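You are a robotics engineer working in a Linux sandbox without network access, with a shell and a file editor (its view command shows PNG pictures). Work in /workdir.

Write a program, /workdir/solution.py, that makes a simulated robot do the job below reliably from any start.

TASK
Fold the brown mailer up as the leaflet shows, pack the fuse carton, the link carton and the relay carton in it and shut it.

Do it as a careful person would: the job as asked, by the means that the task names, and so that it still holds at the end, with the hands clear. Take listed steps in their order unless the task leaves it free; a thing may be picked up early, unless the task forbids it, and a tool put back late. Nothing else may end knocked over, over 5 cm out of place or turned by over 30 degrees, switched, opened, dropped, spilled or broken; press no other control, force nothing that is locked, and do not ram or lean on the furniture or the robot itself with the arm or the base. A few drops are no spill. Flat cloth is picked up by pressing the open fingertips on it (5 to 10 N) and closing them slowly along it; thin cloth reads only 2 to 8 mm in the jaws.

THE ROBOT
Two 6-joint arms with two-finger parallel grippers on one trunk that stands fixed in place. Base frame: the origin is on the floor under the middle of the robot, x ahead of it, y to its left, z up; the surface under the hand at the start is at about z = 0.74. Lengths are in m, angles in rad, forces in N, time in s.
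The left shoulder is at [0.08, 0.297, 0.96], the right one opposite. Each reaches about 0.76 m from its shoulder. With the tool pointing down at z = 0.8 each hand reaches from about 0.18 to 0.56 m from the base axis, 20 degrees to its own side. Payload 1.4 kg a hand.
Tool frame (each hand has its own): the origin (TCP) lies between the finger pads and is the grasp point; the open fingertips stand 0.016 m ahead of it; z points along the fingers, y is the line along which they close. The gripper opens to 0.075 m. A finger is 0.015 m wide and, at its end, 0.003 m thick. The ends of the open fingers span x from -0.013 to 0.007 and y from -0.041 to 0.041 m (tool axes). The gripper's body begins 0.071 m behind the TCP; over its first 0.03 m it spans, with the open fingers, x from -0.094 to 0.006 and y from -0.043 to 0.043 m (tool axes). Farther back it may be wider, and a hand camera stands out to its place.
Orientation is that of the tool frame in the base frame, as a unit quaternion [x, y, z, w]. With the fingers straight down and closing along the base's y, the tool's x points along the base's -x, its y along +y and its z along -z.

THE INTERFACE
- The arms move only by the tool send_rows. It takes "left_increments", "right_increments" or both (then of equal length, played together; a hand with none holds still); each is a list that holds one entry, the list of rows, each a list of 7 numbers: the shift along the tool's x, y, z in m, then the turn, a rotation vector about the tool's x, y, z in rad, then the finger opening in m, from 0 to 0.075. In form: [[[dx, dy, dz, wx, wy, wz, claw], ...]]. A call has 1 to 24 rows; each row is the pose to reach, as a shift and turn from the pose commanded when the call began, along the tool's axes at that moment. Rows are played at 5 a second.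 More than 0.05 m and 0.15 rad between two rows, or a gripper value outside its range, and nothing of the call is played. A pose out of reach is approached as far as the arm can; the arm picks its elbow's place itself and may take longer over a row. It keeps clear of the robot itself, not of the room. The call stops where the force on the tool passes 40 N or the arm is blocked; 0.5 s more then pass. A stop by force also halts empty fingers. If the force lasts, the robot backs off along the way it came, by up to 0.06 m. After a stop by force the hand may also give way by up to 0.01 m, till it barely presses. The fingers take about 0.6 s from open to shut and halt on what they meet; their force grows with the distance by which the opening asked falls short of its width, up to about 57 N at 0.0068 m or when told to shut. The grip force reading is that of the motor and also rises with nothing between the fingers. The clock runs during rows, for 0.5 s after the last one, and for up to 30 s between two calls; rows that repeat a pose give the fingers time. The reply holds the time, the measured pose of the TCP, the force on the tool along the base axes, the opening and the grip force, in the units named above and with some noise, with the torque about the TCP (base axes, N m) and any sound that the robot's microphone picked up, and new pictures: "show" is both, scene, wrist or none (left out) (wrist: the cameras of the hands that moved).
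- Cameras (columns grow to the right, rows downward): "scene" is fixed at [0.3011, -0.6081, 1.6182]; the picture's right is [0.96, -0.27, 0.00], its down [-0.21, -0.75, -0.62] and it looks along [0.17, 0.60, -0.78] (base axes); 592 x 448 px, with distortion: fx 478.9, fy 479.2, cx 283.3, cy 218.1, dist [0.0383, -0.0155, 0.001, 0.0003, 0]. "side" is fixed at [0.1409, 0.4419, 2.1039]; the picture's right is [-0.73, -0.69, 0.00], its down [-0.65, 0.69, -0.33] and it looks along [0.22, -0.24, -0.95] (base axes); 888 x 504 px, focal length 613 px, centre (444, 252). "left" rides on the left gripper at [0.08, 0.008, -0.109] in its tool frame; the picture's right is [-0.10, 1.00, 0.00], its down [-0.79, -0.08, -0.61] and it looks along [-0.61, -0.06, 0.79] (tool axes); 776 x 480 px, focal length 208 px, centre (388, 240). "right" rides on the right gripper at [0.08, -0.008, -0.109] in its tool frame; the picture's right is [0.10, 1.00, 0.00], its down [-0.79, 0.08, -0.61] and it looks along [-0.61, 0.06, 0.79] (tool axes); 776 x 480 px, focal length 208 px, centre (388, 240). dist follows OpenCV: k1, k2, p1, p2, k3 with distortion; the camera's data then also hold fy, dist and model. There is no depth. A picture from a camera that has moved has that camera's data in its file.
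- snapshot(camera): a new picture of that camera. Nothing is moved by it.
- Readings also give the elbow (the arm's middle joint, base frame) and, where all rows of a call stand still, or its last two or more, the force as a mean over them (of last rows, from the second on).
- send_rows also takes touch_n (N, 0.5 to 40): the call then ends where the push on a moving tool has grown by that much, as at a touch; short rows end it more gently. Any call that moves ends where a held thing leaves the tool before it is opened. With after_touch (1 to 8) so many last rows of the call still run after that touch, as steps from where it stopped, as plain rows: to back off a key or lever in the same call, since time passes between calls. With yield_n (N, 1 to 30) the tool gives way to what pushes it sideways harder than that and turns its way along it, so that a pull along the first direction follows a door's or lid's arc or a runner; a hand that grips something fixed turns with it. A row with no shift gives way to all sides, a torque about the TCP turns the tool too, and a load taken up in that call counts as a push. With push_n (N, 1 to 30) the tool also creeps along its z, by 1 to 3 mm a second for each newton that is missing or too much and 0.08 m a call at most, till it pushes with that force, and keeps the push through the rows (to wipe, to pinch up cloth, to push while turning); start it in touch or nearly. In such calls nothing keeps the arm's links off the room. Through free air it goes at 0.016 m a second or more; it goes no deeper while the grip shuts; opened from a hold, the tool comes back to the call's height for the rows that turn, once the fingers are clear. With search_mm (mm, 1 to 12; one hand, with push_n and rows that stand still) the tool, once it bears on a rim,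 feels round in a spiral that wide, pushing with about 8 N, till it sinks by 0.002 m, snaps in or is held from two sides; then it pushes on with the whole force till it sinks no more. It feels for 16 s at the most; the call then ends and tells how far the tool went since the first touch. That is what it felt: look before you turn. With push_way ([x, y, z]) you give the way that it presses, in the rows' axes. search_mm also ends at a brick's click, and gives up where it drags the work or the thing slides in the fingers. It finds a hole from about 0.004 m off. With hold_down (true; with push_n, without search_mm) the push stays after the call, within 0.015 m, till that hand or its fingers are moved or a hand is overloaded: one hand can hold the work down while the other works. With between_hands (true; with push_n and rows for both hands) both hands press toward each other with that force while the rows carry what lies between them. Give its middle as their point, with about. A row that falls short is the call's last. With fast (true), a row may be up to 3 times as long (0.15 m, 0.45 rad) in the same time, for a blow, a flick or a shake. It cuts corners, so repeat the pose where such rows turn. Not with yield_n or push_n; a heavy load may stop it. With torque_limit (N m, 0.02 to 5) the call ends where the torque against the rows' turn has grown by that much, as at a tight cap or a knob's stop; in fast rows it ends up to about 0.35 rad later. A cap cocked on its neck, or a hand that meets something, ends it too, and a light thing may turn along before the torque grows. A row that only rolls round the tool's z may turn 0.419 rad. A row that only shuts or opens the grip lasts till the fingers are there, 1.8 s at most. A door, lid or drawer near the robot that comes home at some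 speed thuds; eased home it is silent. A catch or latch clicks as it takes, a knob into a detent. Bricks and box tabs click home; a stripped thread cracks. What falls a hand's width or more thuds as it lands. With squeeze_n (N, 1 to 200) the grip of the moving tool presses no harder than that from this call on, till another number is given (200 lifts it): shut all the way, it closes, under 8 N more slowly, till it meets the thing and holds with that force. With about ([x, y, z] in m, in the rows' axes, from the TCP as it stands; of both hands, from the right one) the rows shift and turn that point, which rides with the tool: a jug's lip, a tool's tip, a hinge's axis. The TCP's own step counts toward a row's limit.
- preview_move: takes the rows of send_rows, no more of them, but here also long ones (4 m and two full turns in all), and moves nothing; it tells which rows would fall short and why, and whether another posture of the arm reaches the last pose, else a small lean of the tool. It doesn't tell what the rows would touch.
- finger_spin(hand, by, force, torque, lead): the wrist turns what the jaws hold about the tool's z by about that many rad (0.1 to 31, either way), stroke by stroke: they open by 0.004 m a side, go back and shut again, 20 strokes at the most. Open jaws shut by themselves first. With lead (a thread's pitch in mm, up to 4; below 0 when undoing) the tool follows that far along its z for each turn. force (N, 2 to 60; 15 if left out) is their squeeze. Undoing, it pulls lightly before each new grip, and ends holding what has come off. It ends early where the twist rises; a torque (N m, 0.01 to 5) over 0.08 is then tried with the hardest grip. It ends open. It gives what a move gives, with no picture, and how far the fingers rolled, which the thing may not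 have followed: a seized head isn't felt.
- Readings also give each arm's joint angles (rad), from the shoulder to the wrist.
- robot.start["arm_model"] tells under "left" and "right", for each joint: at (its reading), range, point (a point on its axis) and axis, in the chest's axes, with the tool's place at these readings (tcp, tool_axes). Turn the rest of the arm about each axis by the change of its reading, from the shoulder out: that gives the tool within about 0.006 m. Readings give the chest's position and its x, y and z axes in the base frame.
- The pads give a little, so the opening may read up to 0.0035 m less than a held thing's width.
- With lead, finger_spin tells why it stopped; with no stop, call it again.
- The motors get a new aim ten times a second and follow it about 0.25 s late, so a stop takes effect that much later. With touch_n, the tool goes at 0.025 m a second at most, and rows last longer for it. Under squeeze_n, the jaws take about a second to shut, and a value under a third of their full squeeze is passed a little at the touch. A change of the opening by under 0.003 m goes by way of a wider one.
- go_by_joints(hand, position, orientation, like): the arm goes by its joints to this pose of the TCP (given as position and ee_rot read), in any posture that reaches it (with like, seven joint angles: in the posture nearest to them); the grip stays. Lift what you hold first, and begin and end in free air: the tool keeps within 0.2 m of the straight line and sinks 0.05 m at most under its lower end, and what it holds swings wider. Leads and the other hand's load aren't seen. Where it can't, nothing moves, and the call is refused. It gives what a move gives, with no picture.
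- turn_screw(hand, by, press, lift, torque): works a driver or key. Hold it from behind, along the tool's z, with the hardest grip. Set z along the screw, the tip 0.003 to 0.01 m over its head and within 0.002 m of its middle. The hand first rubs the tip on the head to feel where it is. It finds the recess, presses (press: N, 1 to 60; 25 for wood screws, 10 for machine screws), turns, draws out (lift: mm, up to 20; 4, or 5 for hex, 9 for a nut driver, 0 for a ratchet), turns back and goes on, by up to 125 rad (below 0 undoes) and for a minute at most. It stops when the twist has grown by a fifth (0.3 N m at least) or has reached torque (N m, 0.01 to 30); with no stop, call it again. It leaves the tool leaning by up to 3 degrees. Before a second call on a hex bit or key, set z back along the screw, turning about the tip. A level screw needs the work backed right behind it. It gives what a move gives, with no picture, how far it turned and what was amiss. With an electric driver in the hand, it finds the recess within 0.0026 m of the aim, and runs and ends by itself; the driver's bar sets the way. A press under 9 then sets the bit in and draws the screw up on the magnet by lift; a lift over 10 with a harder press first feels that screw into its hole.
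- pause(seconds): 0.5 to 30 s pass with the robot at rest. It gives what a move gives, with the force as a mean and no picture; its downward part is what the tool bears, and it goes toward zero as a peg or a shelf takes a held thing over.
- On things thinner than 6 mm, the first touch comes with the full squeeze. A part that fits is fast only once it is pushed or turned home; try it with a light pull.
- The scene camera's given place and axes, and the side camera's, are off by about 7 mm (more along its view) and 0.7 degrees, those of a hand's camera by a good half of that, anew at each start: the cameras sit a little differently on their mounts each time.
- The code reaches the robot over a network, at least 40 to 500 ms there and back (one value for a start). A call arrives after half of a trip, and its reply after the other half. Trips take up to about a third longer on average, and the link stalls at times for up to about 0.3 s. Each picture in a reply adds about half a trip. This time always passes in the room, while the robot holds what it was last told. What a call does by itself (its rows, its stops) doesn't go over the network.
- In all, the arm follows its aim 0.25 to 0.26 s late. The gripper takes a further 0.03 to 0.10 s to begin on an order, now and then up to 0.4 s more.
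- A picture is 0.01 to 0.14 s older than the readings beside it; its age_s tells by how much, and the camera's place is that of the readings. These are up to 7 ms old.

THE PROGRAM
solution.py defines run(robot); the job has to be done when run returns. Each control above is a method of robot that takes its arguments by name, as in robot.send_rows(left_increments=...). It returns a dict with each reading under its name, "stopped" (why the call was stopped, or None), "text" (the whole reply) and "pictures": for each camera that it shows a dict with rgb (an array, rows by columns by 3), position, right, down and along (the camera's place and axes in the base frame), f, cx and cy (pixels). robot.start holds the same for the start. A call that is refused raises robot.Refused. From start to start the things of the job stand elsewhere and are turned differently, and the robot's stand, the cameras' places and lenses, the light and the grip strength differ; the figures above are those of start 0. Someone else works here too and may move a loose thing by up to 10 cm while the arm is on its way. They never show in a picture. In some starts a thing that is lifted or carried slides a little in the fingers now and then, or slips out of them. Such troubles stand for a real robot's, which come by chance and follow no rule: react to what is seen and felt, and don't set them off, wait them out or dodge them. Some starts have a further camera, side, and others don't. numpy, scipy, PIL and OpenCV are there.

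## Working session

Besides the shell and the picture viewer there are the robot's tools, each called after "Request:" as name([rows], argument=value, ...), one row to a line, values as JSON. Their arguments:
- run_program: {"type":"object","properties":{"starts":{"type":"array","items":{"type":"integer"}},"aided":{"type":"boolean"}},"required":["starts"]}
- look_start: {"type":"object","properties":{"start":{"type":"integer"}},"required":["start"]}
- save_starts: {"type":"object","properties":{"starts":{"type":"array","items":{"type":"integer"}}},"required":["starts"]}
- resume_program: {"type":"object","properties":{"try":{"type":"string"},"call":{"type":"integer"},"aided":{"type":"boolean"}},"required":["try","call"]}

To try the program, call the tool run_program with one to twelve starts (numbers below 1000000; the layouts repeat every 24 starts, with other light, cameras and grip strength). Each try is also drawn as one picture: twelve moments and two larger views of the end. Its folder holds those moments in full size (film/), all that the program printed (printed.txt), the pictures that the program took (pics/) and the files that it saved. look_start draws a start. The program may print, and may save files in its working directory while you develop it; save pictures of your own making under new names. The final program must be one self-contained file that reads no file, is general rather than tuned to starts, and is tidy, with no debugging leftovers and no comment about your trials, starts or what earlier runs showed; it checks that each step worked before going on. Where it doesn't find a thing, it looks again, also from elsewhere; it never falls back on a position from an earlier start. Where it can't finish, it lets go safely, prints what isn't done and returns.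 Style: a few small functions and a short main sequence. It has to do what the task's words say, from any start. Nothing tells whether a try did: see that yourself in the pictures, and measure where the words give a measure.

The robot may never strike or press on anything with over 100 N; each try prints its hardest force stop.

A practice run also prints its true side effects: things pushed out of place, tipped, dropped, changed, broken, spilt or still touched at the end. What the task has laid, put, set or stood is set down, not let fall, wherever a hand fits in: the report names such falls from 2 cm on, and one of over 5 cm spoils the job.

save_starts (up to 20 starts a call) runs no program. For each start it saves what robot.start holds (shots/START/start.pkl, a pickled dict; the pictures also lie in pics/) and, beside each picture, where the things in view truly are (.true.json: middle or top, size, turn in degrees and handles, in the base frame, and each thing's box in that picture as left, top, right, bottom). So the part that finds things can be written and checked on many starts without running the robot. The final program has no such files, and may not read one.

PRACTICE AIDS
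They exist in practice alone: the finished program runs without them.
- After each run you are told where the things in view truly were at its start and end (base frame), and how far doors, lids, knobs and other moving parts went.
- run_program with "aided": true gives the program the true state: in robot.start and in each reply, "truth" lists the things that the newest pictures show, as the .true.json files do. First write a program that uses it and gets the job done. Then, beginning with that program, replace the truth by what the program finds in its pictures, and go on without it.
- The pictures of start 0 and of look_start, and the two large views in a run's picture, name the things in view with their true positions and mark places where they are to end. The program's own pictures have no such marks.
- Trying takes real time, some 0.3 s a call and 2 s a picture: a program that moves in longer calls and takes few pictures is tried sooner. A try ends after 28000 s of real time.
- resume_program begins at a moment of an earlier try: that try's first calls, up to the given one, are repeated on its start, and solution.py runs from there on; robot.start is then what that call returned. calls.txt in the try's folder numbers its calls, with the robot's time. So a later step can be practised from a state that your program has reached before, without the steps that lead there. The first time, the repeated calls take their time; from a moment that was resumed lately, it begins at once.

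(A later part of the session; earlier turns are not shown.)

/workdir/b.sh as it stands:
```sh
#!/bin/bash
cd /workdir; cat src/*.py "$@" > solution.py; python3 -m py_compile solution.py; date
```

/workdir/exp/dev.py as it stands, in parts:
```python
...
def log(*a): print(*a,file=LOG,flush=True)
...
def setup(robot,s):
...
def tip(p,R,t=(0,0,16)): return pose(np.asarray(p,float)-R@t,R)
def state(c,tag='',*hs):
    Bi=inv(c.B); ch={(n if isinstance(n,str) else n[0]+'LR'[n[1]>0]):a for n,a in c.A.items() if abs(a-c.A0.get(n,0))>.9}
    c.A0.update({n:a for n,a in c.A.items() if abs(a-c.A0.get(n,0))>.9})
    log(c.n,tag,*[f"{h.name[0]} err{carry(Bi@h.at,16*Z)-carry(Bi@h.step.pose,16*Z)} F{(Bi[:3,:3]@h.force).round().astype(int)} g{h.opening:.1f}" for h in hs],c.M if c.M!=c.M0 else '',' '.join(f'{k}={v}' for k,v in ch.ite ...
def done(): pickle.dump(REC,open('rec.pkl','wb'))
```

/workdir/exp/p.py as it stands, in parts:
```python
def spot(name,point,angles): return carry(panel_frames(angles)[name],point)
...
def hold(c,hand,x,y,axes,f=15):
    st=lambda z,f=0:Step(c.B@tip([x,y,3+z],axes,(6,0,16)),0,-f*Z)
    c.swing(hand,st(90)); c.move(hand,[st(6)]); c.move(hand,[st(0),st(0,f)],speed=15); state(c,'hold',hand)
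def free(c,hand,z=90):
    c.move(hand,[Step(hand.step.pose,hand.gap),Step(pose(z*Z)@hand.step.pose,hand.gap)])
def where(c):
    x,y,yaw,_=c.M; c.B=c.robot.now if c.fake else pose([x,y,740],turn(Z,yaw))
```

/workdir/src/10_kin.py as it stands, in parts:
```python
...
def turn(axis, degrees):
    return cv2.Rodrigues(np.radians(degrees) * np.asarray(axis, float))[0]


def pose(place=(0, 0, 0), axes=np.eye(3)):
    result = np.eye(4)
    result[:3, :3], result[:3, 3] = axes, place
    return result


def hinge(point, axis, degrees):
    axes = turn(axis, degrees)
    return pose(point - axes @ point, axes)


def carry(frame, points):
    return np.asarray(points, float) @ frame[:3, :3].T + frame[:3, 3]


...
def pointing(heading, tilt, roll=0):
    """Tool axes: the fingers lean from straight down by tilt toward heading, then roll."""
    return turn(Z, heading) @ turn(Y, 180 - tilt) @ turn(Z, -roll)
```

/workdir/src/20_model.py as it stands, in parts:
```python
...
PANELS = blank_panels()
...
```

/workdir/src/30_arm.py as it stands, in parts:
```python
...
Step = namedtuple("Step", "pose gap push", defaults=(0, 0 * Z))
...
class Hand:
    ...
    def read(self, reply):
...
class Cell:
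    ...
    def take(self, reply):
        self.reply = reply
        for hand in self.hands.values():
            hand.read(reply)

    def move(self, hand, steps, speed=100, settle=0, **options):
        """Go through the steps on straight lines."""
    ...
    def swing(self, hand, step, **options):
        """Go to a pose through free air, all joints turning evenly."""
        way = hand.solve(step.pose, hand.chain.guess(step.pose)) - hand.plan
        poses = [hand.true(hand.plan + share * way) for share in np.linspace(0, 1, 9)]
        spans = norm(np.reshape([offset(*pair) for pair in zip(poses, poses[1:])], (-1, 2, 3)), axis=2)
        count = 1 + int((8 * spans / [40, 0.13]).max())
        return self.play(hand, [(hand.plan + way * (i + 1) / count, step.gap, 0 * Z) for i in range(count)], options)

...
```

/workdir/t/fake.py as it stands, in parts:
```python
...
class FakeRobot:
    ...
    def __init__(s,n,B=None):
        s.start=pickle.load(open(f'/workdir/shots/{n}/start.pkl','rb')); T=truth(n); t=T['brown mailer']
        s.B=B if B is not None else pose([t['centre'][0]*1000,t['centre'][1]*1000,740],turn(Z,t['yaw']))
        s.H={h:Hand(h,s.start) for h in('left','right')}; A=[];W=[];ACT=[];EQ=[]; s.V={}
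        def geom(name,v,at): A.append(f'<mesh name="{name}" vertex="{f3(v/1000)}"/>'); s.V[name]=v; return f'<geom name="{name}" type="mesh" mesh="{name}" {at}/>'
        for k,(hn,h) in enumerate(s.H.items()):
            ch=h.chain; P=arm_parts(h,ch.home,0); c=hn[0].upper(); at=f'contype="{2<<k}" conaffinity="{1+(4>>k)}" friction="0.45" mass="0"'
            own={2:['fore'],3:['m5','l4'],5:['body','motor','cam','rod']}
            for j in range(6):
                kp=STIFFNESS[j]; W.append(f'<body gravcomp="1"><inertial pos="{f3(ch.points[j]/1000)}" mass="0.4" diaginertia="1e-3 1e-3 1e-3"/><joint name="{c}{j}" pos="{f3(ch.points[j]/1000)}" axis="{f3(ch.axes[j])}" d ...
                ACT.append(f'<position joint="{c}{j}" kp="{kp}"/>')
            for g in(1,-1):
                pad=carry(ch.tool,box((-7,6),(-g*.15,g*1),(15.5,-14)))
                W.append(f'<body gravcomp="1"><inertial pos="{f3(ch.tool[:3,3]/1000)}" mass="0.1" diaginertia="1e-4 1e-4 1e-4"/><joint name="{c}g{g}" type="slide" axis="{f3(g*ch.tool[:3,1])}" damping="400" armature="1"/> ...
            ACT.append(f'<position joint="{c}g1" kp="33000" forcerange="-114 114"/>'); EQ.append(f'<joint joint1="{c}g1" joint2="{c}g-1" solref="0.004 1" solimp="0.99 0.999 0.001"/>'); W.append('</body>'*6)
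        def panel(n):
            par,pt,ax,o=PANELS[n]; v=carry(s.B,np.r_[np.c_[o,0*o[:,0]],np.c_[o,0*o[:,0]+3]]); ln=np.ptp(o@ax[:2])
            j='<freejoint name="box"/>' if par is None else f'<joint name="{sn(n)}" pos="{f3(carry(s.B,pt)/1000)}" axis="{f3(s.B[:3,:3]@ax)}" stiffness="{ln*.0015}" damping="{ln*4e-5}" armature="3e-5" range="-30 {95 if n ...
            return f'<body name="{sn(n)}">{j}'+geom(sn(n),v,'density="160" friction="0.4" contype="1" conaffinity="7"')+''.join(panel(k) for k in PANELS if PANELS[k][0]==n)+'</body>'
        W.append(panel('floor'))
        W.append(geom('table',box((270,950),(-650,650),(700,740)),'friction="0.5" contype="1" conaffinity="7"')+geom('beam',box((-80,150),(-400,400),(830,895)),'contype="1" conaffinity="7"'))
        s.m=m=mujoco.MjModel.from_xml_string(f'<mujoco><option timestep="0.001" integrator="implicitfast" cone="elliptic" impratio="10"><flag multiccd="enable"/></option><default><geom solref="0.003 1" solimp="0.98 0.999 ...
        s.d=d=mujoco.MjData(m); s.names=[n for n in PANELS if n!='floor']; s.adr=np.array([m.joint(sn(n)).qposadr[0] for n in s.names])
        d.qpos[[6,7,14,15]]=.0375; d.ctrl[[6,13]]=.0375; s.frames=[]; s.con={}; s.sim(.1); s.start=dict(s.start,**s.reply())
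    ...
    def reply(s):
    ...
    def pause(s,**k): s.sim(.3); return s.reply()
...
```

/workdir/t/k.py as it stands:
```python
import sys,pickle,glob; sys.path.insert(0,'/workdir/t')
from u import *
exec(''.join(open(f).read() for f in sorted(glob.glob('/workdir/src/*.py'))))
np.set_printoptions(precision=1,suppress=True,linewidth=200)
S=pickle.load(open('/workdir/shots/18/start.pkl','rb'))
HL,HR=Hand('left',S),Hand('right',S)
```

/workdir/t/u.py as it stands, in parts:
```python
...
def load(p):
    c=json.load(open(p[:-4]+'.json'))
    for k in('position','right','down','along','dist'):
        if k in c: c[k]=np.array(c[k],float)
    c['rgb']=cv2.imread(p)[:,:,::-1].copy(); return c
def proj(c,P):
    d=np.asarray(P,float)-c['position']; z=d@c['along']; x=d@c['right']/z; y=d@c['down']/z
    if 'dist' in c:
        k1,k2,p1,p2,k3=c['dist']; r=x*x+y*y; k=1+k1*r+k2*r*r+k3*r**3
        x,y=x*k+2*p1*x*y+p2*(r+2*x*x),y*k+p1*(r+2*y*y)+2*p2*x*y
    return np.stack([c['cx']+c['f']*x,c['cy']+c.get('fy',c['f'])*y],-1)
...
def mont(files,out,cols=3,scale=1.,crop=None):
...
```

```bash
cd /workdir
cat >> exp/dev.py <<'E'
def startno(robot):
    import os
    return int(sys.argv[1]) if type(robot).__name__=='FakeRobot' else int(os.getcwd().split('start')[-1].split('_')[0])
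E
cat > exp/e.py <<'E'

def trial(c,hand,name,along,axes,a0,F,cl,d):
    _,point,axis,_=PANELS[name]; out=np.cross(Z,axis); s=np.sign(axes[:,1]@out); B=c.B
    w=np.ptp(PANELS[name][3]@out[:2]); p=point+along*np.abs(axis); e=p+w*out-1.5*Z
    rear=lambda o,z,a,g:B@tip(e+o*out+z*Z,turn(axis,a)@axes,(6,s*g/2,16))
    f=lambda dn,lat:B[:3,:3]@(-dn*Z-lat*out); g=w+d
    c.move(hand,[Step(rear(5,25,-5,g),75),Step(rear(5,4,-5,g),g)],settle=2)
    c.move(hand,[Step(rear(5,0,-5,g),g,f(2,0)),Step(rear(-1,0,-5,g),g,f(2,3))],speed=15,settle=1); m0=c.M
    P=rear(-1,0,a0,g)
    c.move(hand,[Step(P,g,f(F,2))],speed=15,settle=1); g0=hand.opening
    c.move(hand,[Step(P,g-cl,f(F,2))],settle=2); g1=hand.opening; F1=hand.force[2]
    piv=carry(inv(B)@P,(6,-s*(g-cl)/2,16)); res=[]
    for a in(6,15):
        c.move(hand,[Step(B@hinge(piv,axis,a)@inv(B)@P,g-cl,f(F,0))],speed=40); res.append(c.A[name])
    g2=hand.opening
    c.take(c.robot.pause(seconds=4)); res.append(c.A[name])
    c.move(hand,[Step(P,g-cl,f(F,0)),Step(P,75,f(F,0))],speed=40,settle=1)
    c.move(hand,[Step(P,75),Step(rear(5,25,-5,g),75),Step(rear(-15,25,-5,g),75),Step(rear(-15,8,-5,g),75)])
    c.move(hand,[Step(rear(-15,3,-5,g),75,f(5,0))]*2+[Step(rear(-15,25,-5,g),75)],speed=30,show='wrist')
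    return f'g {g-cl:.1f}: {g0:.1f} {g1:.1f} {g2:.1f} F {F1:.0f} ang {res} end {c.A[name]} {c.M}'
def run(robot):
  c=setup(robot,startno(robot)); L,R=c.left,c.right
  try:
    c.swing(L,Step(c.B@tip([-170,-60,90],pointing(0,45)),0))
    c.swing(R,Step(c.B@tip([30,-90,60],pointing(180,20)),75),show='wrist')
    for tl,a0,F,cl,d in((20,-2.5,12,3.3,8),(20,-2.5,20,3.3,8),(20,-3.5,12,3.3,8),(20,-1.5,12,3.3,8),(20,-2.5,7,3.3,8),(20,-2.5,12,5.5,8),(5,-2.5,12,3.3,8),(5,-3.5,12,3.3,8),(5,-1.5,12,3.3,8),(35,-2.5,12,3.3,8),(35,-3.5,12,3.3,8)):
        where(c); log(tl,a0,F,cl,d,trial(c,R,'front',25,pointing(180,tl),a0,F,cl,d))
  finally: done()
E
./b.sh exp/dev.py exp/p.py exp/e.py && python3 t/fake.py 23; grep -v '#' /tmp/fake/log.txt | head -3
```

```text
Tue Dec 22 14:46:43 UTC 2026
dry run ok
20 -2.5 12 3.3 8 g 67.4: 70.6 67.5 67.1 F 12 ang [4.4, 0.2, 0.2] end -0.1 (432, 7, -96, 0)
20 -2.5 20 3.3 8 g 67.4: 70.5 67.4 67.0 F 20 ang [4.5, 0.2, 0.2] end -0.1 (437, 7, -96, 0)
20 -3.5 12 3.3 8 g 67.4: 70.6 67.3 67.2 F 12 ang [0.2, 0.2, 0.2] end -0.1 (441, 7, -96, 0)
```

Request:
run_program(starts=[23], aided=true)

```text
start 23: the program ran to its end; ended at 215 s after 112 calls; force stops 0; side effects: none; picture: runs/022_start23/film.png
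truly, at the start (base frame, m): brown mailer middle [0.429, 0.007, 0.741], turned -96.0 degrees; fuse carton middle [0.483, 0.275, 0.754], turned -171.0 degrees; brown mailer inside top [0.433, 0.007, 0.743], turned -96.0 degrees; link carton middle [0.554, -0.25, 0.752], turned -48.0 degrees; relay carton middle [0.579, 0.296, 0.755], turned 110.0 degrees; brown mailer right front ear middle [0.328, -0.109, 0.741], turned to -0.0 degrees (shut 90.0, open 0.0); brown mailer right outer wall middle [0.415, -0.127, 0.741], turned to -0.0 degrees (shut 90.0, open 0.0); brown mailer front wall middle [0.339, 0.016, 0.741], turned to 0.0 degrees (shut 90.0, open 0.0); brown mailer right wall top middle [0.412, -0.162, 0.741], turned to 0.0 degrees (shut 90.0, open 0.0); brown mailer right inner wall middle [0.408, -0.196, 0.741], turned to 0.0 degrees (shut 90.0, open 0.0); brown mailer right back ear middle [0.505, -0.127, 0.741], turned to 0.0 degrees (shut 90.0, open 0.0); brown mailer back wall middle [0.519, -0.002, 0.741], turned to -0.0 degrees (shut 90.0, open 0.0); brown mailer left front ear middle [0.353, 0.142, 0.741], turned to -0.0 degrees (shut 90.0, open 0.0); brown mailer left outer wall middle [0.442, 0.141, 0.741], turned to -0.0 degrees (shut 90.0, open 0.0); brown mailer right lid wing middle [0.597, -0.126, 0.741], turned to 0.0 degrees (shut 90.0, open 0.0); brown mailer left wall top middle [0.446, 0.176, 0.741], turned to 0.0 degrees (shut 90.0, open 0.0)
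truly, at the end (base frame, m): brown mailer middle [0.487, 0.005, 0.742], turned -95.0 degrees; fuse carton middle [0.483, 0.275, 0.754], turned -171.0 degrees; brown mailer inside top [0.491, 0.005, 0.743], turned -95.0 degrees; link carton middle [0.556, -0.251, 0.752], turned -48.0 degrees; relay carton middle [0.579, 0.296, 0.755], turned 110.0 degrees; brown mailer front wall middle [0.397, 0.013, 0.742], turned to -0.0 degrees (shut 90.0, open 0.0); brown mailer right front ear middle [0.388, -0.113, 0.742], turned to 0.0 degrees (shut 90.0, open 0.0); brown mailer left front ear middle [0.408, 0.138, 0.742], turned to 0.0 degrees (shut 90.0, open 0.0); brown mailer right outer wall middle [0.476, -0.129, 0.742], turned to 0.1 degrees (shut 90.0, open 0.0); brown mailer left wall top middle [0.501, 0.175, 0.742], turned to -0.0 degrees (shut 90.0, open 0.0); brown mailer left inner wall middle [0.503, 0.209, 0.742], turned to -0.0 degrees (shut 90.0, open 0.0); brown mailer left outer wall middle [0.498, 0.14, 0.742], turned to 0.1 degrees (shut 90.0, open 0.0); brown mailer right wall top middle [0.473, -0.164, 0.742], turned to -0.0 degrees (shut 90.0, open 0.0); brown mailer back wall middle [0.577, -0.002, 0.742], turned to 0.0 degrees (shut 90.0, open 0.0); brown mailer right back ear middle [0.566, -0.128, 0.742], turned to 0.0 degrees (shut 90.0, open 0.0); brown mailer right inner wall middle [0.47, -0.198, 0.742], turned to -0.0 degrees (shut 90.0, open 0.0)
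truly, parts that move: brown mailer right front ear turns from 90 (shut) to 0 (open) degrees: -0 at the start, -0 to -0 on the way, 0 at the end; brown mailer right outer wall turns from 90 (shut) to 0 (open) degrees: -0 at the start, -0 to 0.1 on the way, 0.1 at the end; brown mailer front wall turns from 90 (shut) to 0 (open) degrees: 0 at the start, -0.1 to 1.3 on the way, -0 at the end; brown mailer right wall top turns from 90 (shut) to 0 (open) degrees: 0 at the start, 0 to 0 on the way, -0 at the end; brown mailer right inner wall turns from 90 (shut) to 0 (open) degrees: 0 at the start, 0 to 0 on the way, -0 at the end; brown mailer right back ear turns from 90 (shut) to 0 (open) degrees: 0 at the start, 0 to 0 on the way, 0 at the end; brown mailer back wall turns from 90 (shut) to 0 (open) degrees: -0 at the start, -0 to -0 on the way, 0 at the end; brown mailer left front ear turns from 90 (shut) to 0 (open) degrees: -0 at the start, -0 to -0 on the way, 0 at the end
```

```bash
cd /workdir && cat $(ls -d runs/* | tail -1)/log.txt
```

```text
20 -2.5 12 3.3 8 g 67.4: 70.6 67.0 66.7 F 10 ang [1.1, 1.1, 1.0] end -0.0 (430, 7, -96.0, 0)
20 -2.5 20 3.3 8 g 67.4: 70.7 67.4 67.1 F 20 ang [0.0, 0.0, 0.0] end -0.0 (436, 7, -96.0, 0)
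20 -3.5 12 3.3 8 g 67.4: 70.9 68.0 68.0 F 12 ang [0.0, 0.0, 0.0] end -0.0 (443, 7, -95.0, 0)
20 -1.5 12 3.3 8 g 67.4: 70.7 67.9 67.6 F 10 ang [1.3, 1.3, 1.3] end -0.0 (449, 6, -95.0, 0)
20 -2.5 7 3.3 8 g 67.4: 70.6 67.4 67.1 F 6 ang [0.0, 0.0, 0.0] end -0.1 (454, 6, -95.0, 0)
20 -2.5 12 5.5 8 g 65.2: 70.7 64.9 64.5 F 11 ang [0.0, 0.0, 0.0] end -0.1 (460, 6, -95.0, 0)
5 -2.5 12 3.3 8 g 67.4: 70.6 67.6 67.5 F 11 ang [0.1, 0.1, 0.1] end -0.0 (467, 6, -95.0, 0)
5 -3.5 12 3.3 8 g 67.4: 70.4 67.1 67.6 F 11 ang [0.1, 0.1, 0.1] end -0.1 (474, 6, -94.0, 0)
5 -1.5 12 3.3 8 g 67.4: 70.9 67.8 67.7 F 10 ang [0.8, 0.8, 0.8] end -0.1 (480, 6, -94.0, 0)
35 -2.5 12 3.3 8 g 67.4: 70.7 67.4 67.6 F 9 ang [0.8, 0.8, 0.8] end -0.1 (485, 6, -95.0, 0)
35 -3.5 12 3.3 8 g 67.4: 70.6 67.6 67.2 F 11 ang [1.3, 1.3, 1.3] end -0.0 (487, 5, -95.0, 0)
```

```bash
cd /workdir && python3 - <<'E'
exec(open('t/k.py').read())
ims=[]
for s in range(24):
    c=load(f'shots/{s}/pics/000_side.png'); r=5
    xs,ys=np.mgrid[1100:150:-r,750:-750:-r]; uv=proj(c,np.stack([xs,ys,740+0*xs],-1)/1000).astype(np.float32)
    im=cv2.remap(c['rgb'][...,::-1],uv[...,0],uv[...,1],cv2.INTER_LINEAR)
    for x in(250,300,800): im[(1100-x)//r,::3]=(0,0,255)
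    for y in(-500,0,500): im[::3,(750-y)//r]=(0,0,255)
    cv2.putText(im,str(s),(3,16),0,.6,(0,255,255),2); ims.append(im)
mont(ims,'v/a.jpg',6)
E
```

```text
(no output)
```

View /workdir/v/a.jpg

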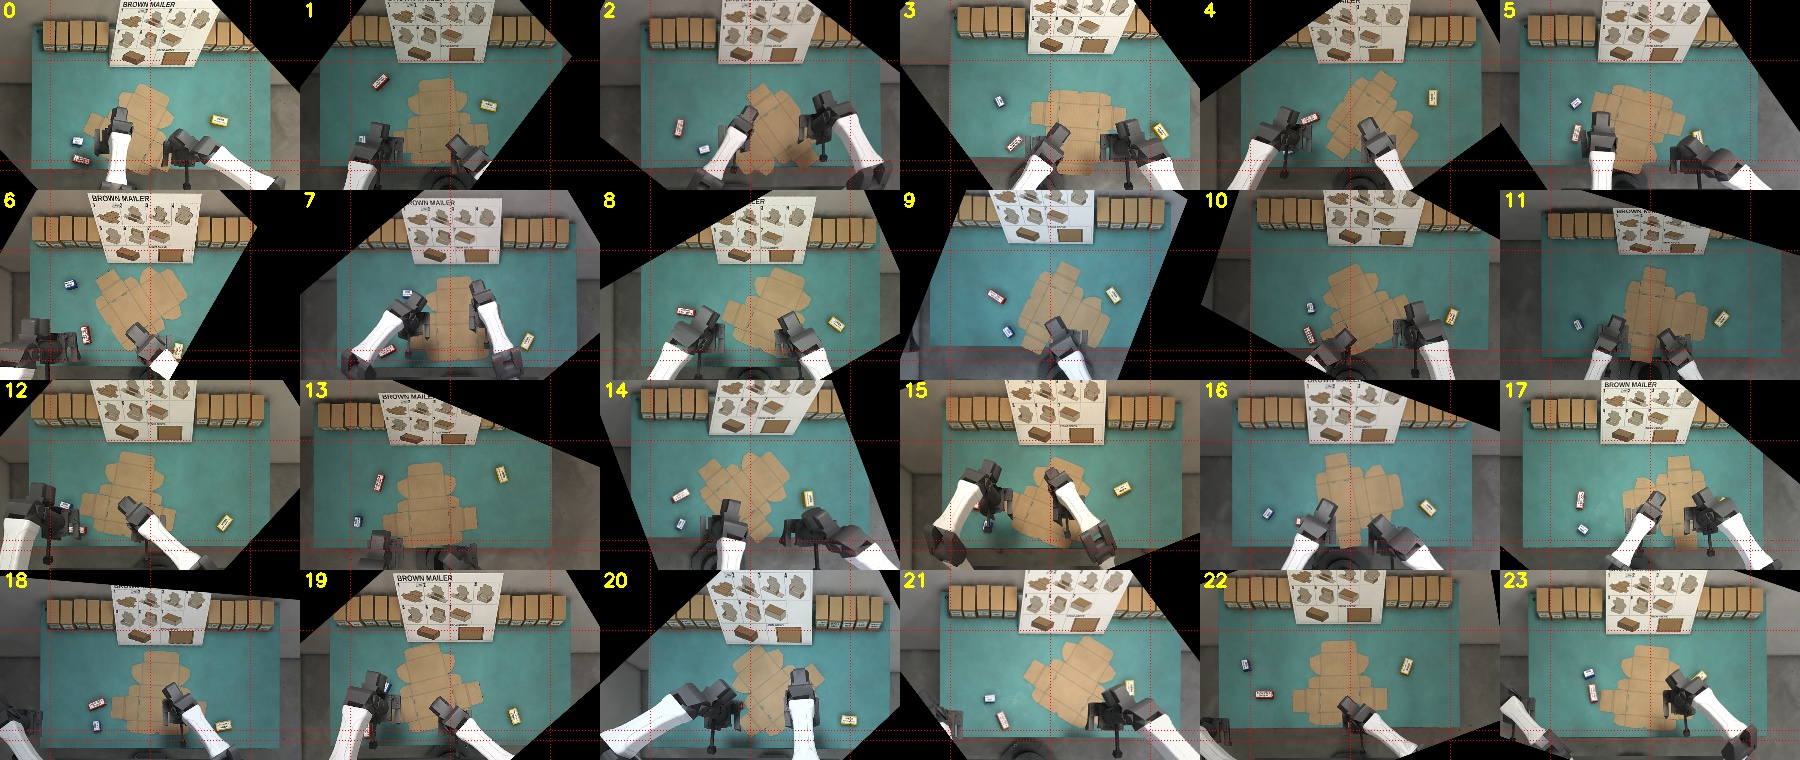

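```bash
cd /workdir
cat > exp/e.py <<'E'

def run(robot):
  c=setup(robot,22); L,R=c.left,c.right
  try:
    c.swing(R,Step(c.B@tip([200,-60,120],pointing(180,30)),0))
    B=c.B
    st=lambda x,y,a,f,z=0,fl=0*Z:Step(B@tip([x,y,3+z],pointing(80+a,10),(6,0,16)),74,-f*Z+B[:3,:3]@fl)
    c.swing(L,st(0,20,0,0,40)); c.move(L,[st(0,20,0,0,5)]); c.move(L,[st(0,20,0,0),st(0,20,0,6)],speed=15); state(c,'drag',L)
    c.move(L,[st(30,-30,0,6,0,np.array([2,-4,0])),st(30,-30,0,6)],speed=30,settle=1,show='wrist'); state(c,'',L)
    free(c,L,50); state(c,'end',L)
    where(c); hold(c,L,-50,25,pointing(0,40),22); g=40
    B=c.B; ax=turn(X,20)@pointing(180,25)
    def st(a,back=0):
        d=turn(-X,max(a,70))@Y; p=spot('front',(60,-121.7,0),{'front':a})+12*d-back*Y
        return Step(B@tip(p,ax,(6,g/2,16)),g)
    c.swing(R,Step(pose(60*Z)@st(0,8).pose,g)); c.move(R,[st(0,8)]); a0=0
    for a in(5,10,20,30,45,70,90,105,115,125):
        c.move(R,[st(b,np.interp(b,[30,60],[-12,0])) for b in np.linspace(a0,a,6)],speed=50,settle=3,show='wrist'); R.force=np.array(c.reply.get('right_mean force',R.force))*10; state(c,a,R)
        a0=max(0,a-60)
        c.move(R,[st(b,0) for b in np.linspace(a,a0,6)]+[st(a0,5)],speed=50,settle=2,show='wrist'); state(c,'back')
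    c.take(robot.pause(seconds=30)); state(c,'wait')
    free(c,R,60); free(c,L)
  finally: done()
E
./b.sh exp/dev.py exp/p.py exp/e.py && python3 t/fake.py 22; grep -o '[A-Za-z0-9+-]*/[A-Za-z0-9+ -]*' /tmp/fake/log.txt | sort | uniq -c | tr -s '\n ' ' '
```

```text
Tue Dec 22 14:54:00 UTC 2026
dry run ok
 29 Lf+1/floor 29 Lf-1/floor 11 Rf+1/front 8 Rf+1/table 
```

Request:
run_program(starts=[22], aided=true)

```text
start 22: the program crashed; ended at 41 s after 17 calls; force stops 1, the hardest at 49 N; side effects: mailer is still touched; mailer front is still touched; picture: runs/023_start22/film.png
truly, at the start (base frame, m): brown mailer middle [0.454, 0.046, 0.741], turned -89.0 degrees; fuse carton middle [0.479, 0.416, 0.754], turned -91.0 degrees; brown mailer inside top [0.458, 0.046, 0.743], turned -89.0 degrees; link carton middle [0.613, -0.283, 0.752], turned -21.0 degrees; relay carton middle [0.624, 0.507, 0.755], turned 13.0 degrees; brown mailer right front ear middle [0.367, -0.082, 0.741], turned to -0.0 degrees (shut 90.0, open 0.0); brown mailer front wall middle [0.364, 0.044, 0.741], turned to 0.0 degrees (shut 90.0, open 0.0); brown mailer right outer wall middle [0.456, -0.089, 0.741], turned to -0.0 degrees (shut 90.0, open 0.0); brown mailer right wall top middle [0.456, -0.124, 0.741], turned to 0.0 degrees (shut 90.0, open 0.0); brown mailer left front ear middle [0.363, 0.171, 0.741], turned to -0.0 degrees (shut 90.0, open 0.0); brown mailer right inner wall middle [0.457, -0.158, 0.741], turned to 0.0 degrees (shut 90.0, open 0.0); brown mailer left outer wall middle [0.452, 0.181, 0.741], turned to -0.0 degrees (shut 90.0, open 0.0); brown mailer right back ear middle [0.545, -0.079, 0.741], turned to 0.0 degrees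 (shut 90.0, open 0.0); brown mailer back wall middle [0.545, 0.047, 0.741], turned to -0.0 degrees (shut 90.0, open 0.0); brown mailer left wall top middle [0.451, 0.216, 0.741], turned to 0.0 degrees (shut 90.0, open 0.0); brown mailer left inner wall middle [0.451, 0.25, 0.741], turned to 0.0 degrees (shut 90.0, open 0.0)
truly, at the end (base frame, m): brown mailer middle [0.431, 0.026, 0.742], turned -88.0 degrees; fuse carton middle [0.479, 0.416, 0.754], turned -91.0 degrees; brown mailer inside top [0.435, 0.026, 0.744], turned -88.0 degrees; link carton middle [0.613, -0.283, 0.752], turned -21.0 degrees; relay carton middle [0.624, 0.507, 0.755], turned 13.0 degrees; brown mailer front wall middle [0.341, 0.023, 0.742], turned to -1.5 degrees (shut 90.0, open 0.0); brown mailer right front ear middle [0.346, -0.103, 0.742], turned to 0.1 degrees (shut 90.0, open 0.0); brown mailer left outer wall middle [0.426, 0.161, 0.742], turned to 0.0 degrees (shut 90.0, open 0.0); brown mailer back wall middle [0.522, 0.029, 0.742], turned to 0.4 degrees (shut 90.0, open 0.0); brown mailer left back ear middle [0.516, 0.155, 0.742], turned to 0.0 degrees (shut 90.0, open 0.0); brown mailer left wall top middle [0.425, 0.196, 0.742], turned to 0.0 degrees (shut 90.0, open 0.0); brown mailer right outer wall middle [0.436, -0.109, 0.742], turned to 0.1 degrees (shut 90.0, open 0.0); brown mailer left front ear middle [0.338, 0.149, 0.742], turned to 0.0 degrees (shut 90.0, open 0.0); brown mailer left inner wall middle [0.424, 0.23, 0.742], turned to 0.0 degrees (shut 90.0, open 0.0); brown mailer right wall top middle [0.437, -0.144, 0.742], turned to 0.0 degrees (shut 90.0, open 0.0); brown mailer lid middle [0.611, 0.032, 0.742], turned to 0.2 degrees (shut 90.0, open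 0.0)
truly, parts that move: brown mailer right front ear turns from 90 (shut) to 0 (open) degrees: -0 at the start, -0 to 0.1 on the way, 0.1 at the end; brown mailer front wall turns from 90 (shut) to 0 (open) degrees: 0 at the start, -1.5 to 8.6 on the way, -1.5 at the end; brown mailer right outer wall turns from 90 (shut) to 0 (open) degrees: -0 at the start, -0 to 0.1 on the way, 0.1 at the end; brown mailer right wall top turns from 90 (shut) to 0 (open) degrees: 0 at the start, 0 to 0 on the way, 0 at the end; brown mailer left front ear turns from 90 (shut) to 0 (open) degrees: -0 at the start, -0 to -0 on the way, 0 at the end; brown mailer right inner wall turns from 90 (shut) to 0 (open) degrees: 0 at the start, 0 to 0 on the way, 0 at the end; brown mailer left outer wall turns from 90 (shut) to 0 (open) degrees: -0 at the start, -0 to -0 on the way, 0 at the end; brown mailer right back ear turns from 90 (shut) to 0 (open) degrees: 0 at the start, 0 to 0 on the way, 0 at the end
Traceback (most recent call last):
  File "solution.py", line 317, in run
    c.move(R,[st(b,0) for b in np.linspace(a,a0,6)]+[st(a0,5)],speed=50,settle=2,show='wrist'); state(c,'back')
    ~~~~~~^^^^^^^^^^^^^^^^^^^^^^^^^^^^^^^^^^^^^^^^^^^^^^^^^^^^^^^^^^^^^^^^^^^^^^^^^^^^^^^^^^^^
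  File "solution.py", line 222, in move
    return self.play(hand, rows + rows[-1:] * settle, options)
           ~~~~~~~~~^^^^^^^^^^^^^^^^^^^^^^^^^^^^^^^^^^^^^^^^^^
  File "solution.py", line 240, in play
    raise Trouble(f"the {hand.name} hand was stopped")
<run_path>.Trouble: the right hand was stopped
```

```bash
cd /workdir && cat $(ls -d runs/* | tail -1)/log.txt
```

```text
4 drag l err[-1.  -0.3 -1.3] F[2 3 7] g75.0 (454, 46, -89.0, 0) 
5  l err[ 0.5  7.1 -1.5] F[-3 -4  6] g74.9 (429, 27, -89.0, 0) 
6 end l err[-0.8  0.7 -2.3] F[ 0  0 -2] g75.0  
9 hold l err[-4.  -3.1 -4.6] F[-2 -3 21] g0.0  
12 5 r err[-1.8 -9.9 -3.7] F[-21 -30 -17] g40.3  
13 back  
14 10 r err[-0.3 -9.8 -4.8] F[ -8 -21 -34] g40.2 (430, 27, -89.0, 0) front=5.0
15 back  front=0.1
16 20 r err[  3.8 -11.   -6.7] F[ -3 -23 -41] g40.3 (431, 26, -88.0, 0) front=8.6
  # 17 {'stopped in row 8 (right hand)': 'the force on the tool passed its limit at 49 N (the readings are from after the stop); the commanded pose is now the measured one'}
```

```bash
cd /workdir && sed -i 's/st(30,-30,/st(30,-58,/g; s/+\[st(a0,5)\]/+[st(a0,8)]/; s/\[st(b,0) for b in np.linspace(a,a0,6)\]/[st(b,3) for b in np.linspace(a,a0,6)]/' exp/e.py && ./b.sh exp/dev.py exp/p.py exp/e.py
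```

```text
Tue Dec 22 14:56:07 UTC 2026
```

Request:
run_program(starts=[22], aided=true)

```text
start 22: the program ran to its end; ended at 122 s after 34 calls; force stops 0; side effects: none; picture: runs/024_start22/film.png
truly, at the start (base frame, m): brown mailer middle [0.454, 0.046, 0.741], turned -89.0 degrees; fuse carton middle [0.479, 0.416, 0.754], turned -91.0 degrees; brown mailer inside top [0.458, 0.046, 0.743], turned -89.0 degrees; link carton middle [0.613, -0.283, 0.752], turned -21.0 degrees; relay carton middle [0.624, 0.507, 0.755], turned 13.0 degrees; brown mailer right front ear middle [0.367, -0.082, 0.741], turned to -0.0 degrees (shut 90.0, open 0.0); brown mailer front wall middle [0.364, 0.044, 0.741], turned to 0.0 degrees (shut 90.0, open 0.0); brown mailer right outer wall middle [0.456, -0.089, 0.741], turned to -0.0 degrees (shut 90.0, open 0.0); brown mailer right wall top middle [0.456, -0.124, 0.741], turned to 0.0 degrees (shut 90.0, open 0.0); brown mailer left front ear middle [0.363, 0.171, 0.741], turned to -0.0 degrees (shut 90.0, open 0.0); brown mailer right inner wall middle [0.457, -0.158, 0.741], turned to 0.0 degrees (shut 90.0, open 0.0); brown mailer left outer wall middle [0.452, 0.181, 0.741], turned to -0.0 degrees (shut 90.0, open 0.0); brown mailer right back ear middle [0.545, -0.079, 0.741], turned to 0.0 degrees (shut 90.0, open 0.0); brown mailer back wall middle [0.545, 0.047, 0.741], turned to -0.0 degrees (shut 90.0, open 0.0); brown mailer left wall top middle [0.451, 0.216, 0.741], turned to 0.0 degrees (shut 90.0, open 0.0); brown mailer left inner wall middle [0.451, 0.25, 0.741], turned to 0.0 degrees (shut 90.0, open 0.0)
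truly, at the end (base frame, m): brown mailer middle [0.421, 0.025, 0.741], turned -86.0 degrees; fuse carton middle [0.479, 0.416, 0.754], turned -91.0 degrees; brown mailer inside top [0.425, 0.025, 0.743], turned -86.0 degrees; link carton middle [0.613, -0.283, 0.752], turned -21.0 degrees; relay carton middle [0.624, 0.507, 0.755], turned 13.0 degrees; brown mailer left outer wall middle [0.412, 0.159, 0.742], turned to 0.0 degrees (shut 90.0, open 0.0); brown mailer front wall middle [0.331, 0.019, 0.742], turned to 0.7 degrees (shut 90.0, open 0.0); brown mailer back wall middle [0.511, 0.031, 0.742], turned to 0.0 degrees (shut 90.0, open 0.0); brown mailer left back ear middle [0.501, 0.157, 0.742], turned to 0.1 degrees (shut 90.0, open 0.0); brown mailer right front ear middle [0.341, -0.107, 0.742], turned to 0.1 degrees (shut 90.0, open 0.0); brown mailer left wall top middle [0.409, 0.194, 0.742], turned to -0.0 degrees (shut 90.0, open 0.0); brown mailer left front ear middle [0.323, 0.145, 0.742], turned to 0.1 degrees (shut 90.0, open 0.0); brown mailer right outer wall middle [0.43, -0.11, 0.742], turned to 0.0 degrees (shut 90.0, open 0.0); brown mailer left inner wall middle [0.407, 0.228, 0.742], turned to -0.0 degrees (shut 90.0, open 0.0); brown mailer right wall top middle [0.432, -0.145, 0.742], turned to -0.0 degrees (shut 90.0, open 0.0); brown mailer lid middle [0.6, 0.037, 0.742], turned to -0.0 degrees (shut 90.0, open 0.0)
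truly, parts that move: brown mailer right front ear turns from 90 (shut) to 0 (open) degrees: -0 at the start, -0 to 0.1 on the way, 0.1 at the end; brown mailer front wall turns from 90 (shut) to 0 (open) degrees: 0 at the start, 0 to 8.7 on the way, 0.7 at the end; brown mailer right outer wall turns from 90 (shut) to 0 (open) degrees: -0 at the start, -0 to 0.1 on the way, 0 at the end; brown mailer right wall top turns from 90 (shut) to 0 (open) degrees: 0 at the start, 0 to 0 on the way, -0 at the end; brown mailer left front ear turns from 90 (shut) to 0 (open) degrees: -0 at the start, -0 to 0.1 on the way, 0.1 at the end; brown mailer right inner wall turns from 90 (shut) to 0 (open) degrees: 0 at the start, 0 to 0 on the way, 0 at the end; brown mailer left outer wall turns from 90 (shut) to 0 (open) degrees: -0 at the start, -0 to 0.1 on the way, 0 at the end; brown mailer right back ear turns from 90 (shut) to 0 (open) degrees: 0 at the start, 0 to 0.2 on the way, 0.2 at the end
```

```bash
cd /workdir && cat $(ls -d runs/* | tail -1)/log.txt
```

```text
4 drag l err[-1.8 -0.3 -1.4] F[-3 -4  5] g75.0 (454, 46, -89.0, 0) 
5  l err[ 0.9  9.2 -1.2] F[2 3 6] g75.0 (416, 27, -89.0, 0) 
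6 end l err[-2.3  1.3 -2. ] F[ 0  0 -1] g75.0 (415, 27, -89.0, 0) 
9 hold l err[-4.4 -2.4 -4.3] F[ 0 -1 19] g0.0  
12 5 r err[-2.8 -9.4 -3.5] F[-13 -31 -19] g40.6 (416, 27, -89.0, 0) 
13 back  
14 10 r err[-0.9 -9.6 -4.1] F[ -8 -19 -37] g40.1  front=5.4
15 back  front=0.7
16 20 r err[  3.1 -11.2  -6.3] F[ -5 -19 -40] g40.5 (417, 26, -88.0, 0) front=8.7
17 back  front=-0.0
18 30 r err[ 0.2 -4.  -2.5] F[ -1  -6 -11] g40.3 (419, 26, -87.0, 0) 
19 back  
20 45 r err[-1.3 -2.7  0.4] F[ -2  -4 -13] g40.3 (420, 25, -86.0, 0) 
21 back  
22 70 r err[ 0.1  0.1 -0.1] F[  9 -15   1] g40.3 (421, 25, -86.0, 0) 
23 back  
24 90 r err[0.4 1.2 0.1] F[ 12 -19   5] g40.3  
25 back  
26 105 r err[ 0.5  0.9 -0.7] F[ 15 -22   8] g40.3  
27 back  
28 115 r err[-0.6  1.2  0.7] F[ 12 -26   8] g40.3  
29 back  
30 125 r err[0.9 0.2 0.1] F[  9 -21   7] g40.3  
31 back  
32 wait  
```

```bash
cd /workdir
sed -i 's/stiffness="{ln\*.0015}" damping="{ln\*4e-5}"/stiffness="{ln*.0055}" damping="{ln*1e-4}"/; s/density="160"/density="260"/; s/friction="0.5" contype="1"/friction="0.65" contype="1"/; s/geom(c+.f%+d.%g,P\[.f%+d.%g\],at)/geom(c+"f%+d"%g,P["f%+d"%g],at.replace("0.45","0.9"))/' t/fake.py
cat > exp/e.py <<'E'

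def run(robot):
  c=setup(robot,22); L,R=c.left,c.right
  try:
    c.swing(R,Step(c.B@tip([200,-60,120],pointing(180,30)),0))
    B=c.B
    st=lambda x,y,a,f,z=0,fl=0*Z:Step(B@tip([x,y,3+z],pointing(80+a,10),(6,0,16)),74,-f*Z+B[:3,:3]@fl)
    c.swing(L,st(0,20,0,0,40)); c.move(L,[st(0,20,0,0,5)]); c.move(L,[st(0,20,0,0),st(0,20,0,6)],speed=15); state(c,'drag',L)
    c.move(L,[st(30,-65,0,6,0,np.array([2,-4,0])),st(30,-65,0,6)],speed=30,settle=1,show='wrist'); state(c,'',L)
    free(c,L,50); state(c,'end',L)
    where(c); hold(c,L,5,40,pointing(-10,45),26); g=20
    B=c.B; ax=turn(X,25)@pointing(180,35)
    def st(a,back=0,f=0):
        d=turn(-X,max(a,65))@Y; p=spot('front',(25,-121.7,0),{'front':a})+14*d-back*Y
        return Step(B@tip(p,ax,(6,g/2,16)),g,f*B[:3,:3]@turn(-X,max(a,50))@Z)
    c.swing(R,Step(pose(60*Z)@st(0,8).pose,g)); c.move(R,[st(0,8)]); a0=0
    for a in(20,30,45,70,90,105,115,125):
        c.move(R,[st(b,0,np.interp(b,[20,50],[9,5])) for b in np.linspace(a0,a,6)],speed=50,settle=3,show='wrist'); R.force=np.array(c.reply.get('right_mean force',R.force))*10; state(c,a,R)
        a0=max(0,a-50)
        c.move(R,[st(b,0,f) for b,f in zip(np.linspace(a,a0,6),np.linspace(5,0,6))]+[st(a0,8)],speed=50,settle=2,show='wrist'); state(c,'back')
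    c.take(robot.pause(seconds=30)); state(c,'wait')
    free(c,R,60); free(c,L)
  finally: done()
E
cat > t/con.sh <<'E'
grep '#' /tmp/fake/log.txt | python3 -c "
import sys
D={}
for l in sys.stdin:
    w=l.split()
    for x in w[2:]:
        k,v=x.split(':'); D.setdefault(k,[]).append((w[1],int(v)))
print('; '.join(f'{k}@{v[0][0]}..{v[-1][0]}:{max(a for _,a in v)}' for k,v in D.items()))"
E
./b.sh exp/dev.py exp/p.py exp/e.py && python3 t/fake.py 22 430 46 -89;  sh t/con.sh; grep -v '#' /tmp/fake/log.txt | tail -8
```

```text
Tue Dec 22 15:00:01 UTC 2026
dry run ok
Lf-1/floor@4..30:19; Lf+1/floor@4..30:21; Rf+1/table@11..18:99; Rf+1/front@12..27:18; Rp+1/front@20..22:18; Rp-1/front@23..27:4; Rf-1/front@27..27:4
21 back  front=27.7
22 105 r err[-5.2 -3.9  1.5] F[ -4 -69  42] g20.3 (414, 39, -89, 0) front=96.9
23 back  front=69.0
24 115 r err[-2.7  2.6  4. ] F[  8 -51  58] g20.1  front=113.4
25 back  front=82.9
26 125 r err[-1.   6.2  5.3] F[ 13 -37  66] g20.0  front=125.5
27 back  front=106.0
28 wait  
```

Request:
run_program(starts=[22], aided=true)

```text
start 22: the program crashed; ended at 48 s after 19 calls; force stops 1, the hardest at 40 N; side effects: mailer is still touched; picture: runs/025_start22/film.png
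truly, at the start (base frame, m): brown mailer middle [0.454, 0.046, 0.741], turned -89.0 degrees; fuse carton middle [0.479, 0.416, 0.754], turned -91.0 degrees; brown mailer inside top [0.458, 0.046, 0.743], turned -89.0 degrees; link carton middle [0.613, -0.283, 0.752], turned -21.0 degrees; relay carton middle [0.624, 0.507, 0.755], turned 13.0 degrees; brown mailer right front ear middle [0.367, -0.082, 0.741], turned to -0.0 degrees (shut 90.0, open 0.0); brown mailer front wall middle [0.364, 0.044, 0.741], turned to 0.0 degrees (shut 90.0, open 0.0); brown mailer right outer wall middle [0.456, -0.089, 0.741], turned to -0.0 degrees (shut 90.0, open 0.0); brown mailer right wall top middle [0.456, -0.124, 0.741], turned to 0.0 degrees (shut 90.0, open 0.0); brown mailer left front ear middle [0.363, 0.171, 0.741], turned to -0.0 degrees (shut 90.0, open 0.0); brown mailer right inner wall middle [0.457, -0.158, 0.741], turned to 0.0 degrees (shut 90.0, open 0.0); brown mailer left outer wall middle [0.452, 0.181, 0.741], turned to -0.0 degrees (shut 90.0, open 0.0); brown mailer right back ear middle [0.545, -0.079, 0.741], turned to 0.0 degrees (shut 90.0, open 0.0); brown mailer back wall middle [0.545, 0.047, 0.741], turned to -0.0 degrees (shut 90.0, open 0.0); brown mailer left wall top middle [0.451, 0.216, 0.741], turned to 0.0 degrees (shut 90.0, open 0.0); brown mailer left inner wall middle [0.451, 0.25, 0.741], turned to 0.0 degrees (shut 90.0, open 0.0)
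truly, at the end (base frame, m): brown mailer middle [0.422, 0.027, 0.741], turned -88.0 degrees; fuse carton middle [0.479, 0.416, 0.754], turned -91.0 degrees; brown mailer inside top [0.426, 0.027, 0.743], turned -88.0 degrees; link carton middle [0.613, -0.283, 0.752], turned -21.0 degrees; relay carton middle [0.624, 0.507, 0.755], turned 13.0 degrees; brown mailer back wall middle [0.513, 0.031, 0.741], turned to 0.0 degrees (shut 90.0, open 0.0); brown mailer front wall middle [0.332, 0.023, 0.742], turned to 0.3 degrees (shut 90.0, open 0.0); brown mailer right front ear middle [0.339, -0.103, 0.742], turned to 0.6 degrees (shut 90.0, open 0.0); brown mailer right back ear middle [0.517, -0.095, 0.742], turned to 0.3 degrees (shut 90.0, open 0.0); brown mailer lid middle [0.602, 0.035, 0.742], turned to 0.2 degrees (shut 90.0, open 0.0); brown mailer left back ear middle [0.506, 0.157, 0.742], turned to 0.0 degrees (shut 90.0, open 0.0); brown mailer right outer wall middle [0.428, -0.108, 0.742], turned to 0.3 degrees (shut 90.0, open 0.0); brown mailer left outer wall middle [0.417, 0.162, 0.742], turned to 0.3 degrees (shut 90.0, open 0.0); brown mailer left front ear middle [0.328, 0.149, 0.742], turned to 0.1 degrees (shut 90.0, open 0.0); brown mailer right lid wing middle [0.607, -0.081, 0.742], turned to 0.1 degrees (shut 90.0, open 0.0); brown mailer right wall top middle [0.43, -0.143, 0.742], turned to -0.0 degrees (shut 90.0, open 0.0)
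truly, parts that move: brown mailer right front ear turns from 90 (shut) to 0 (open) degrees: -0 at the start, -0 to 0.8 on the way, 0.6 at the end; brown mailer front wall turns from 90 (shut) to 0 (open) degrees: 0 at the start, -0.8 to 10.5 on the way, 0.3 at the end; brown mailer right outer wall turns from 90 (shut) to 0 (open) degrees: -0 at the start, -0 to 1.5 on the way, 0.3 at the end; brown mailer right wall top turns from 90 (shut) to 0 (open) degrees: 0 at the start, 0 to 0 on the way, -0 at the end; brown mailer left front ear turns from 90 (shut) to 0 (open) degrees: -0 at the start, -0 to 0.2 on the way, 0.1 at the end; brown mailer right inner wall turns from 90 (shut) to 0 (open) degrees: 0 at the start, 0 to 0 on the way, 0 at the end; brown mailer left outer wall turns from 90 (shut) to 0 (open) degrees: -0 at the start, -0 to 1.5 on the way, 0.3 at the end; brown mailer right back ear turns from 90 (shut) to 0 (open) degrees: 0 at the start, 0 to 0.3 on the way, 0.3 at the end
Traceback (most recent call last):
  File "solution.py", line 317, in run
    c.move(R,[st(b,0,f) for b,f in zip(np.linspace(a,a0,6),np.linspace(5,0,6))]+[st(a0,8)],speed=50,settle=2,show='wrist'); state(c,'back')
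    ~~~~~~^^^^^^^^^^^^^^^^^^^^^^^^^^^^^^^^^^^^^^^^^^^^^^^^^^^^^^^^^^^^^^^^^^^^^^^^^^^^^^^^^^^^^^^^^^^^^^^^^^^^^^^^^^^^^^^^
  File "solution.py", line 222, in move
    return self.play(hand, rows + rows[-1:] * settle, options)
           ~~~~~~~~~^^^^^^^^^^^^^^^^^^^^^^^^^^^^^^^^^^^^^^^^^^
  File "solution.py", line 240, in play
    raise Trouble(f"the {hand.name} hand was stopped")
<run_path>.Trouble: the right hand was stopped
```

```bash
cd /workdir && cat $(ls -d runs/* | tail -1)/log.txt
```

```text
4 drag l err[-1.4 -0.3 -1.3] F[1 1 6] g75.0 (454, 46, -89.0, 0) 
5  l err[ 0.9 10.7 -1.2] F[1 3 6] g74.9 (414, 28, -89.0, 0) 
6 end l err[-2.   0.7 -2.8] F[ 0  1 -1] g75.0 (413, 28, -89.0, 0) 
9 hold l err[-2.9 -3.4 -6.4] F[-1  0 22] g0.0  
12 20 r err[-5.9  1.3  4.2] F[-10 -69 -39] g20.5 (415, 28, -89.0, 2) front=10.2 back=2.5
13 back (415, 28, -89.0, 0) front=-0.0 back=0.1
14 30 r err[-3.4 -2.2  0.5] F[ -4 -64 -40] g20.4 (416, 28, -89.0, 4) front=10.2 back=4.5
15 back (415, 28, -89.0, 0) front=-0.0 back=0.1
16 45 r err[-3.5 -8.4 -1.6] F[ -9 -76 -30] g20.4 (417, 28, -89.0, 8) outerR=1.1 front=10.5 back=8.0 outerL=1.1
17 back (417, 28, -89.0, 0) front=-0.1 back=0.1
18 70 r err[  2.8 -20.8 -10.3] F[   9 -118   -4] g20.6 (424, 27, -88.0, 10) front=10.2 back=10.5
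  # 19 {'stopped in row 10 (left hand)': 'the force on the tool passed its limit at 40 N (the readings are from after the stop); the commanded pose is now the measured one'}
```

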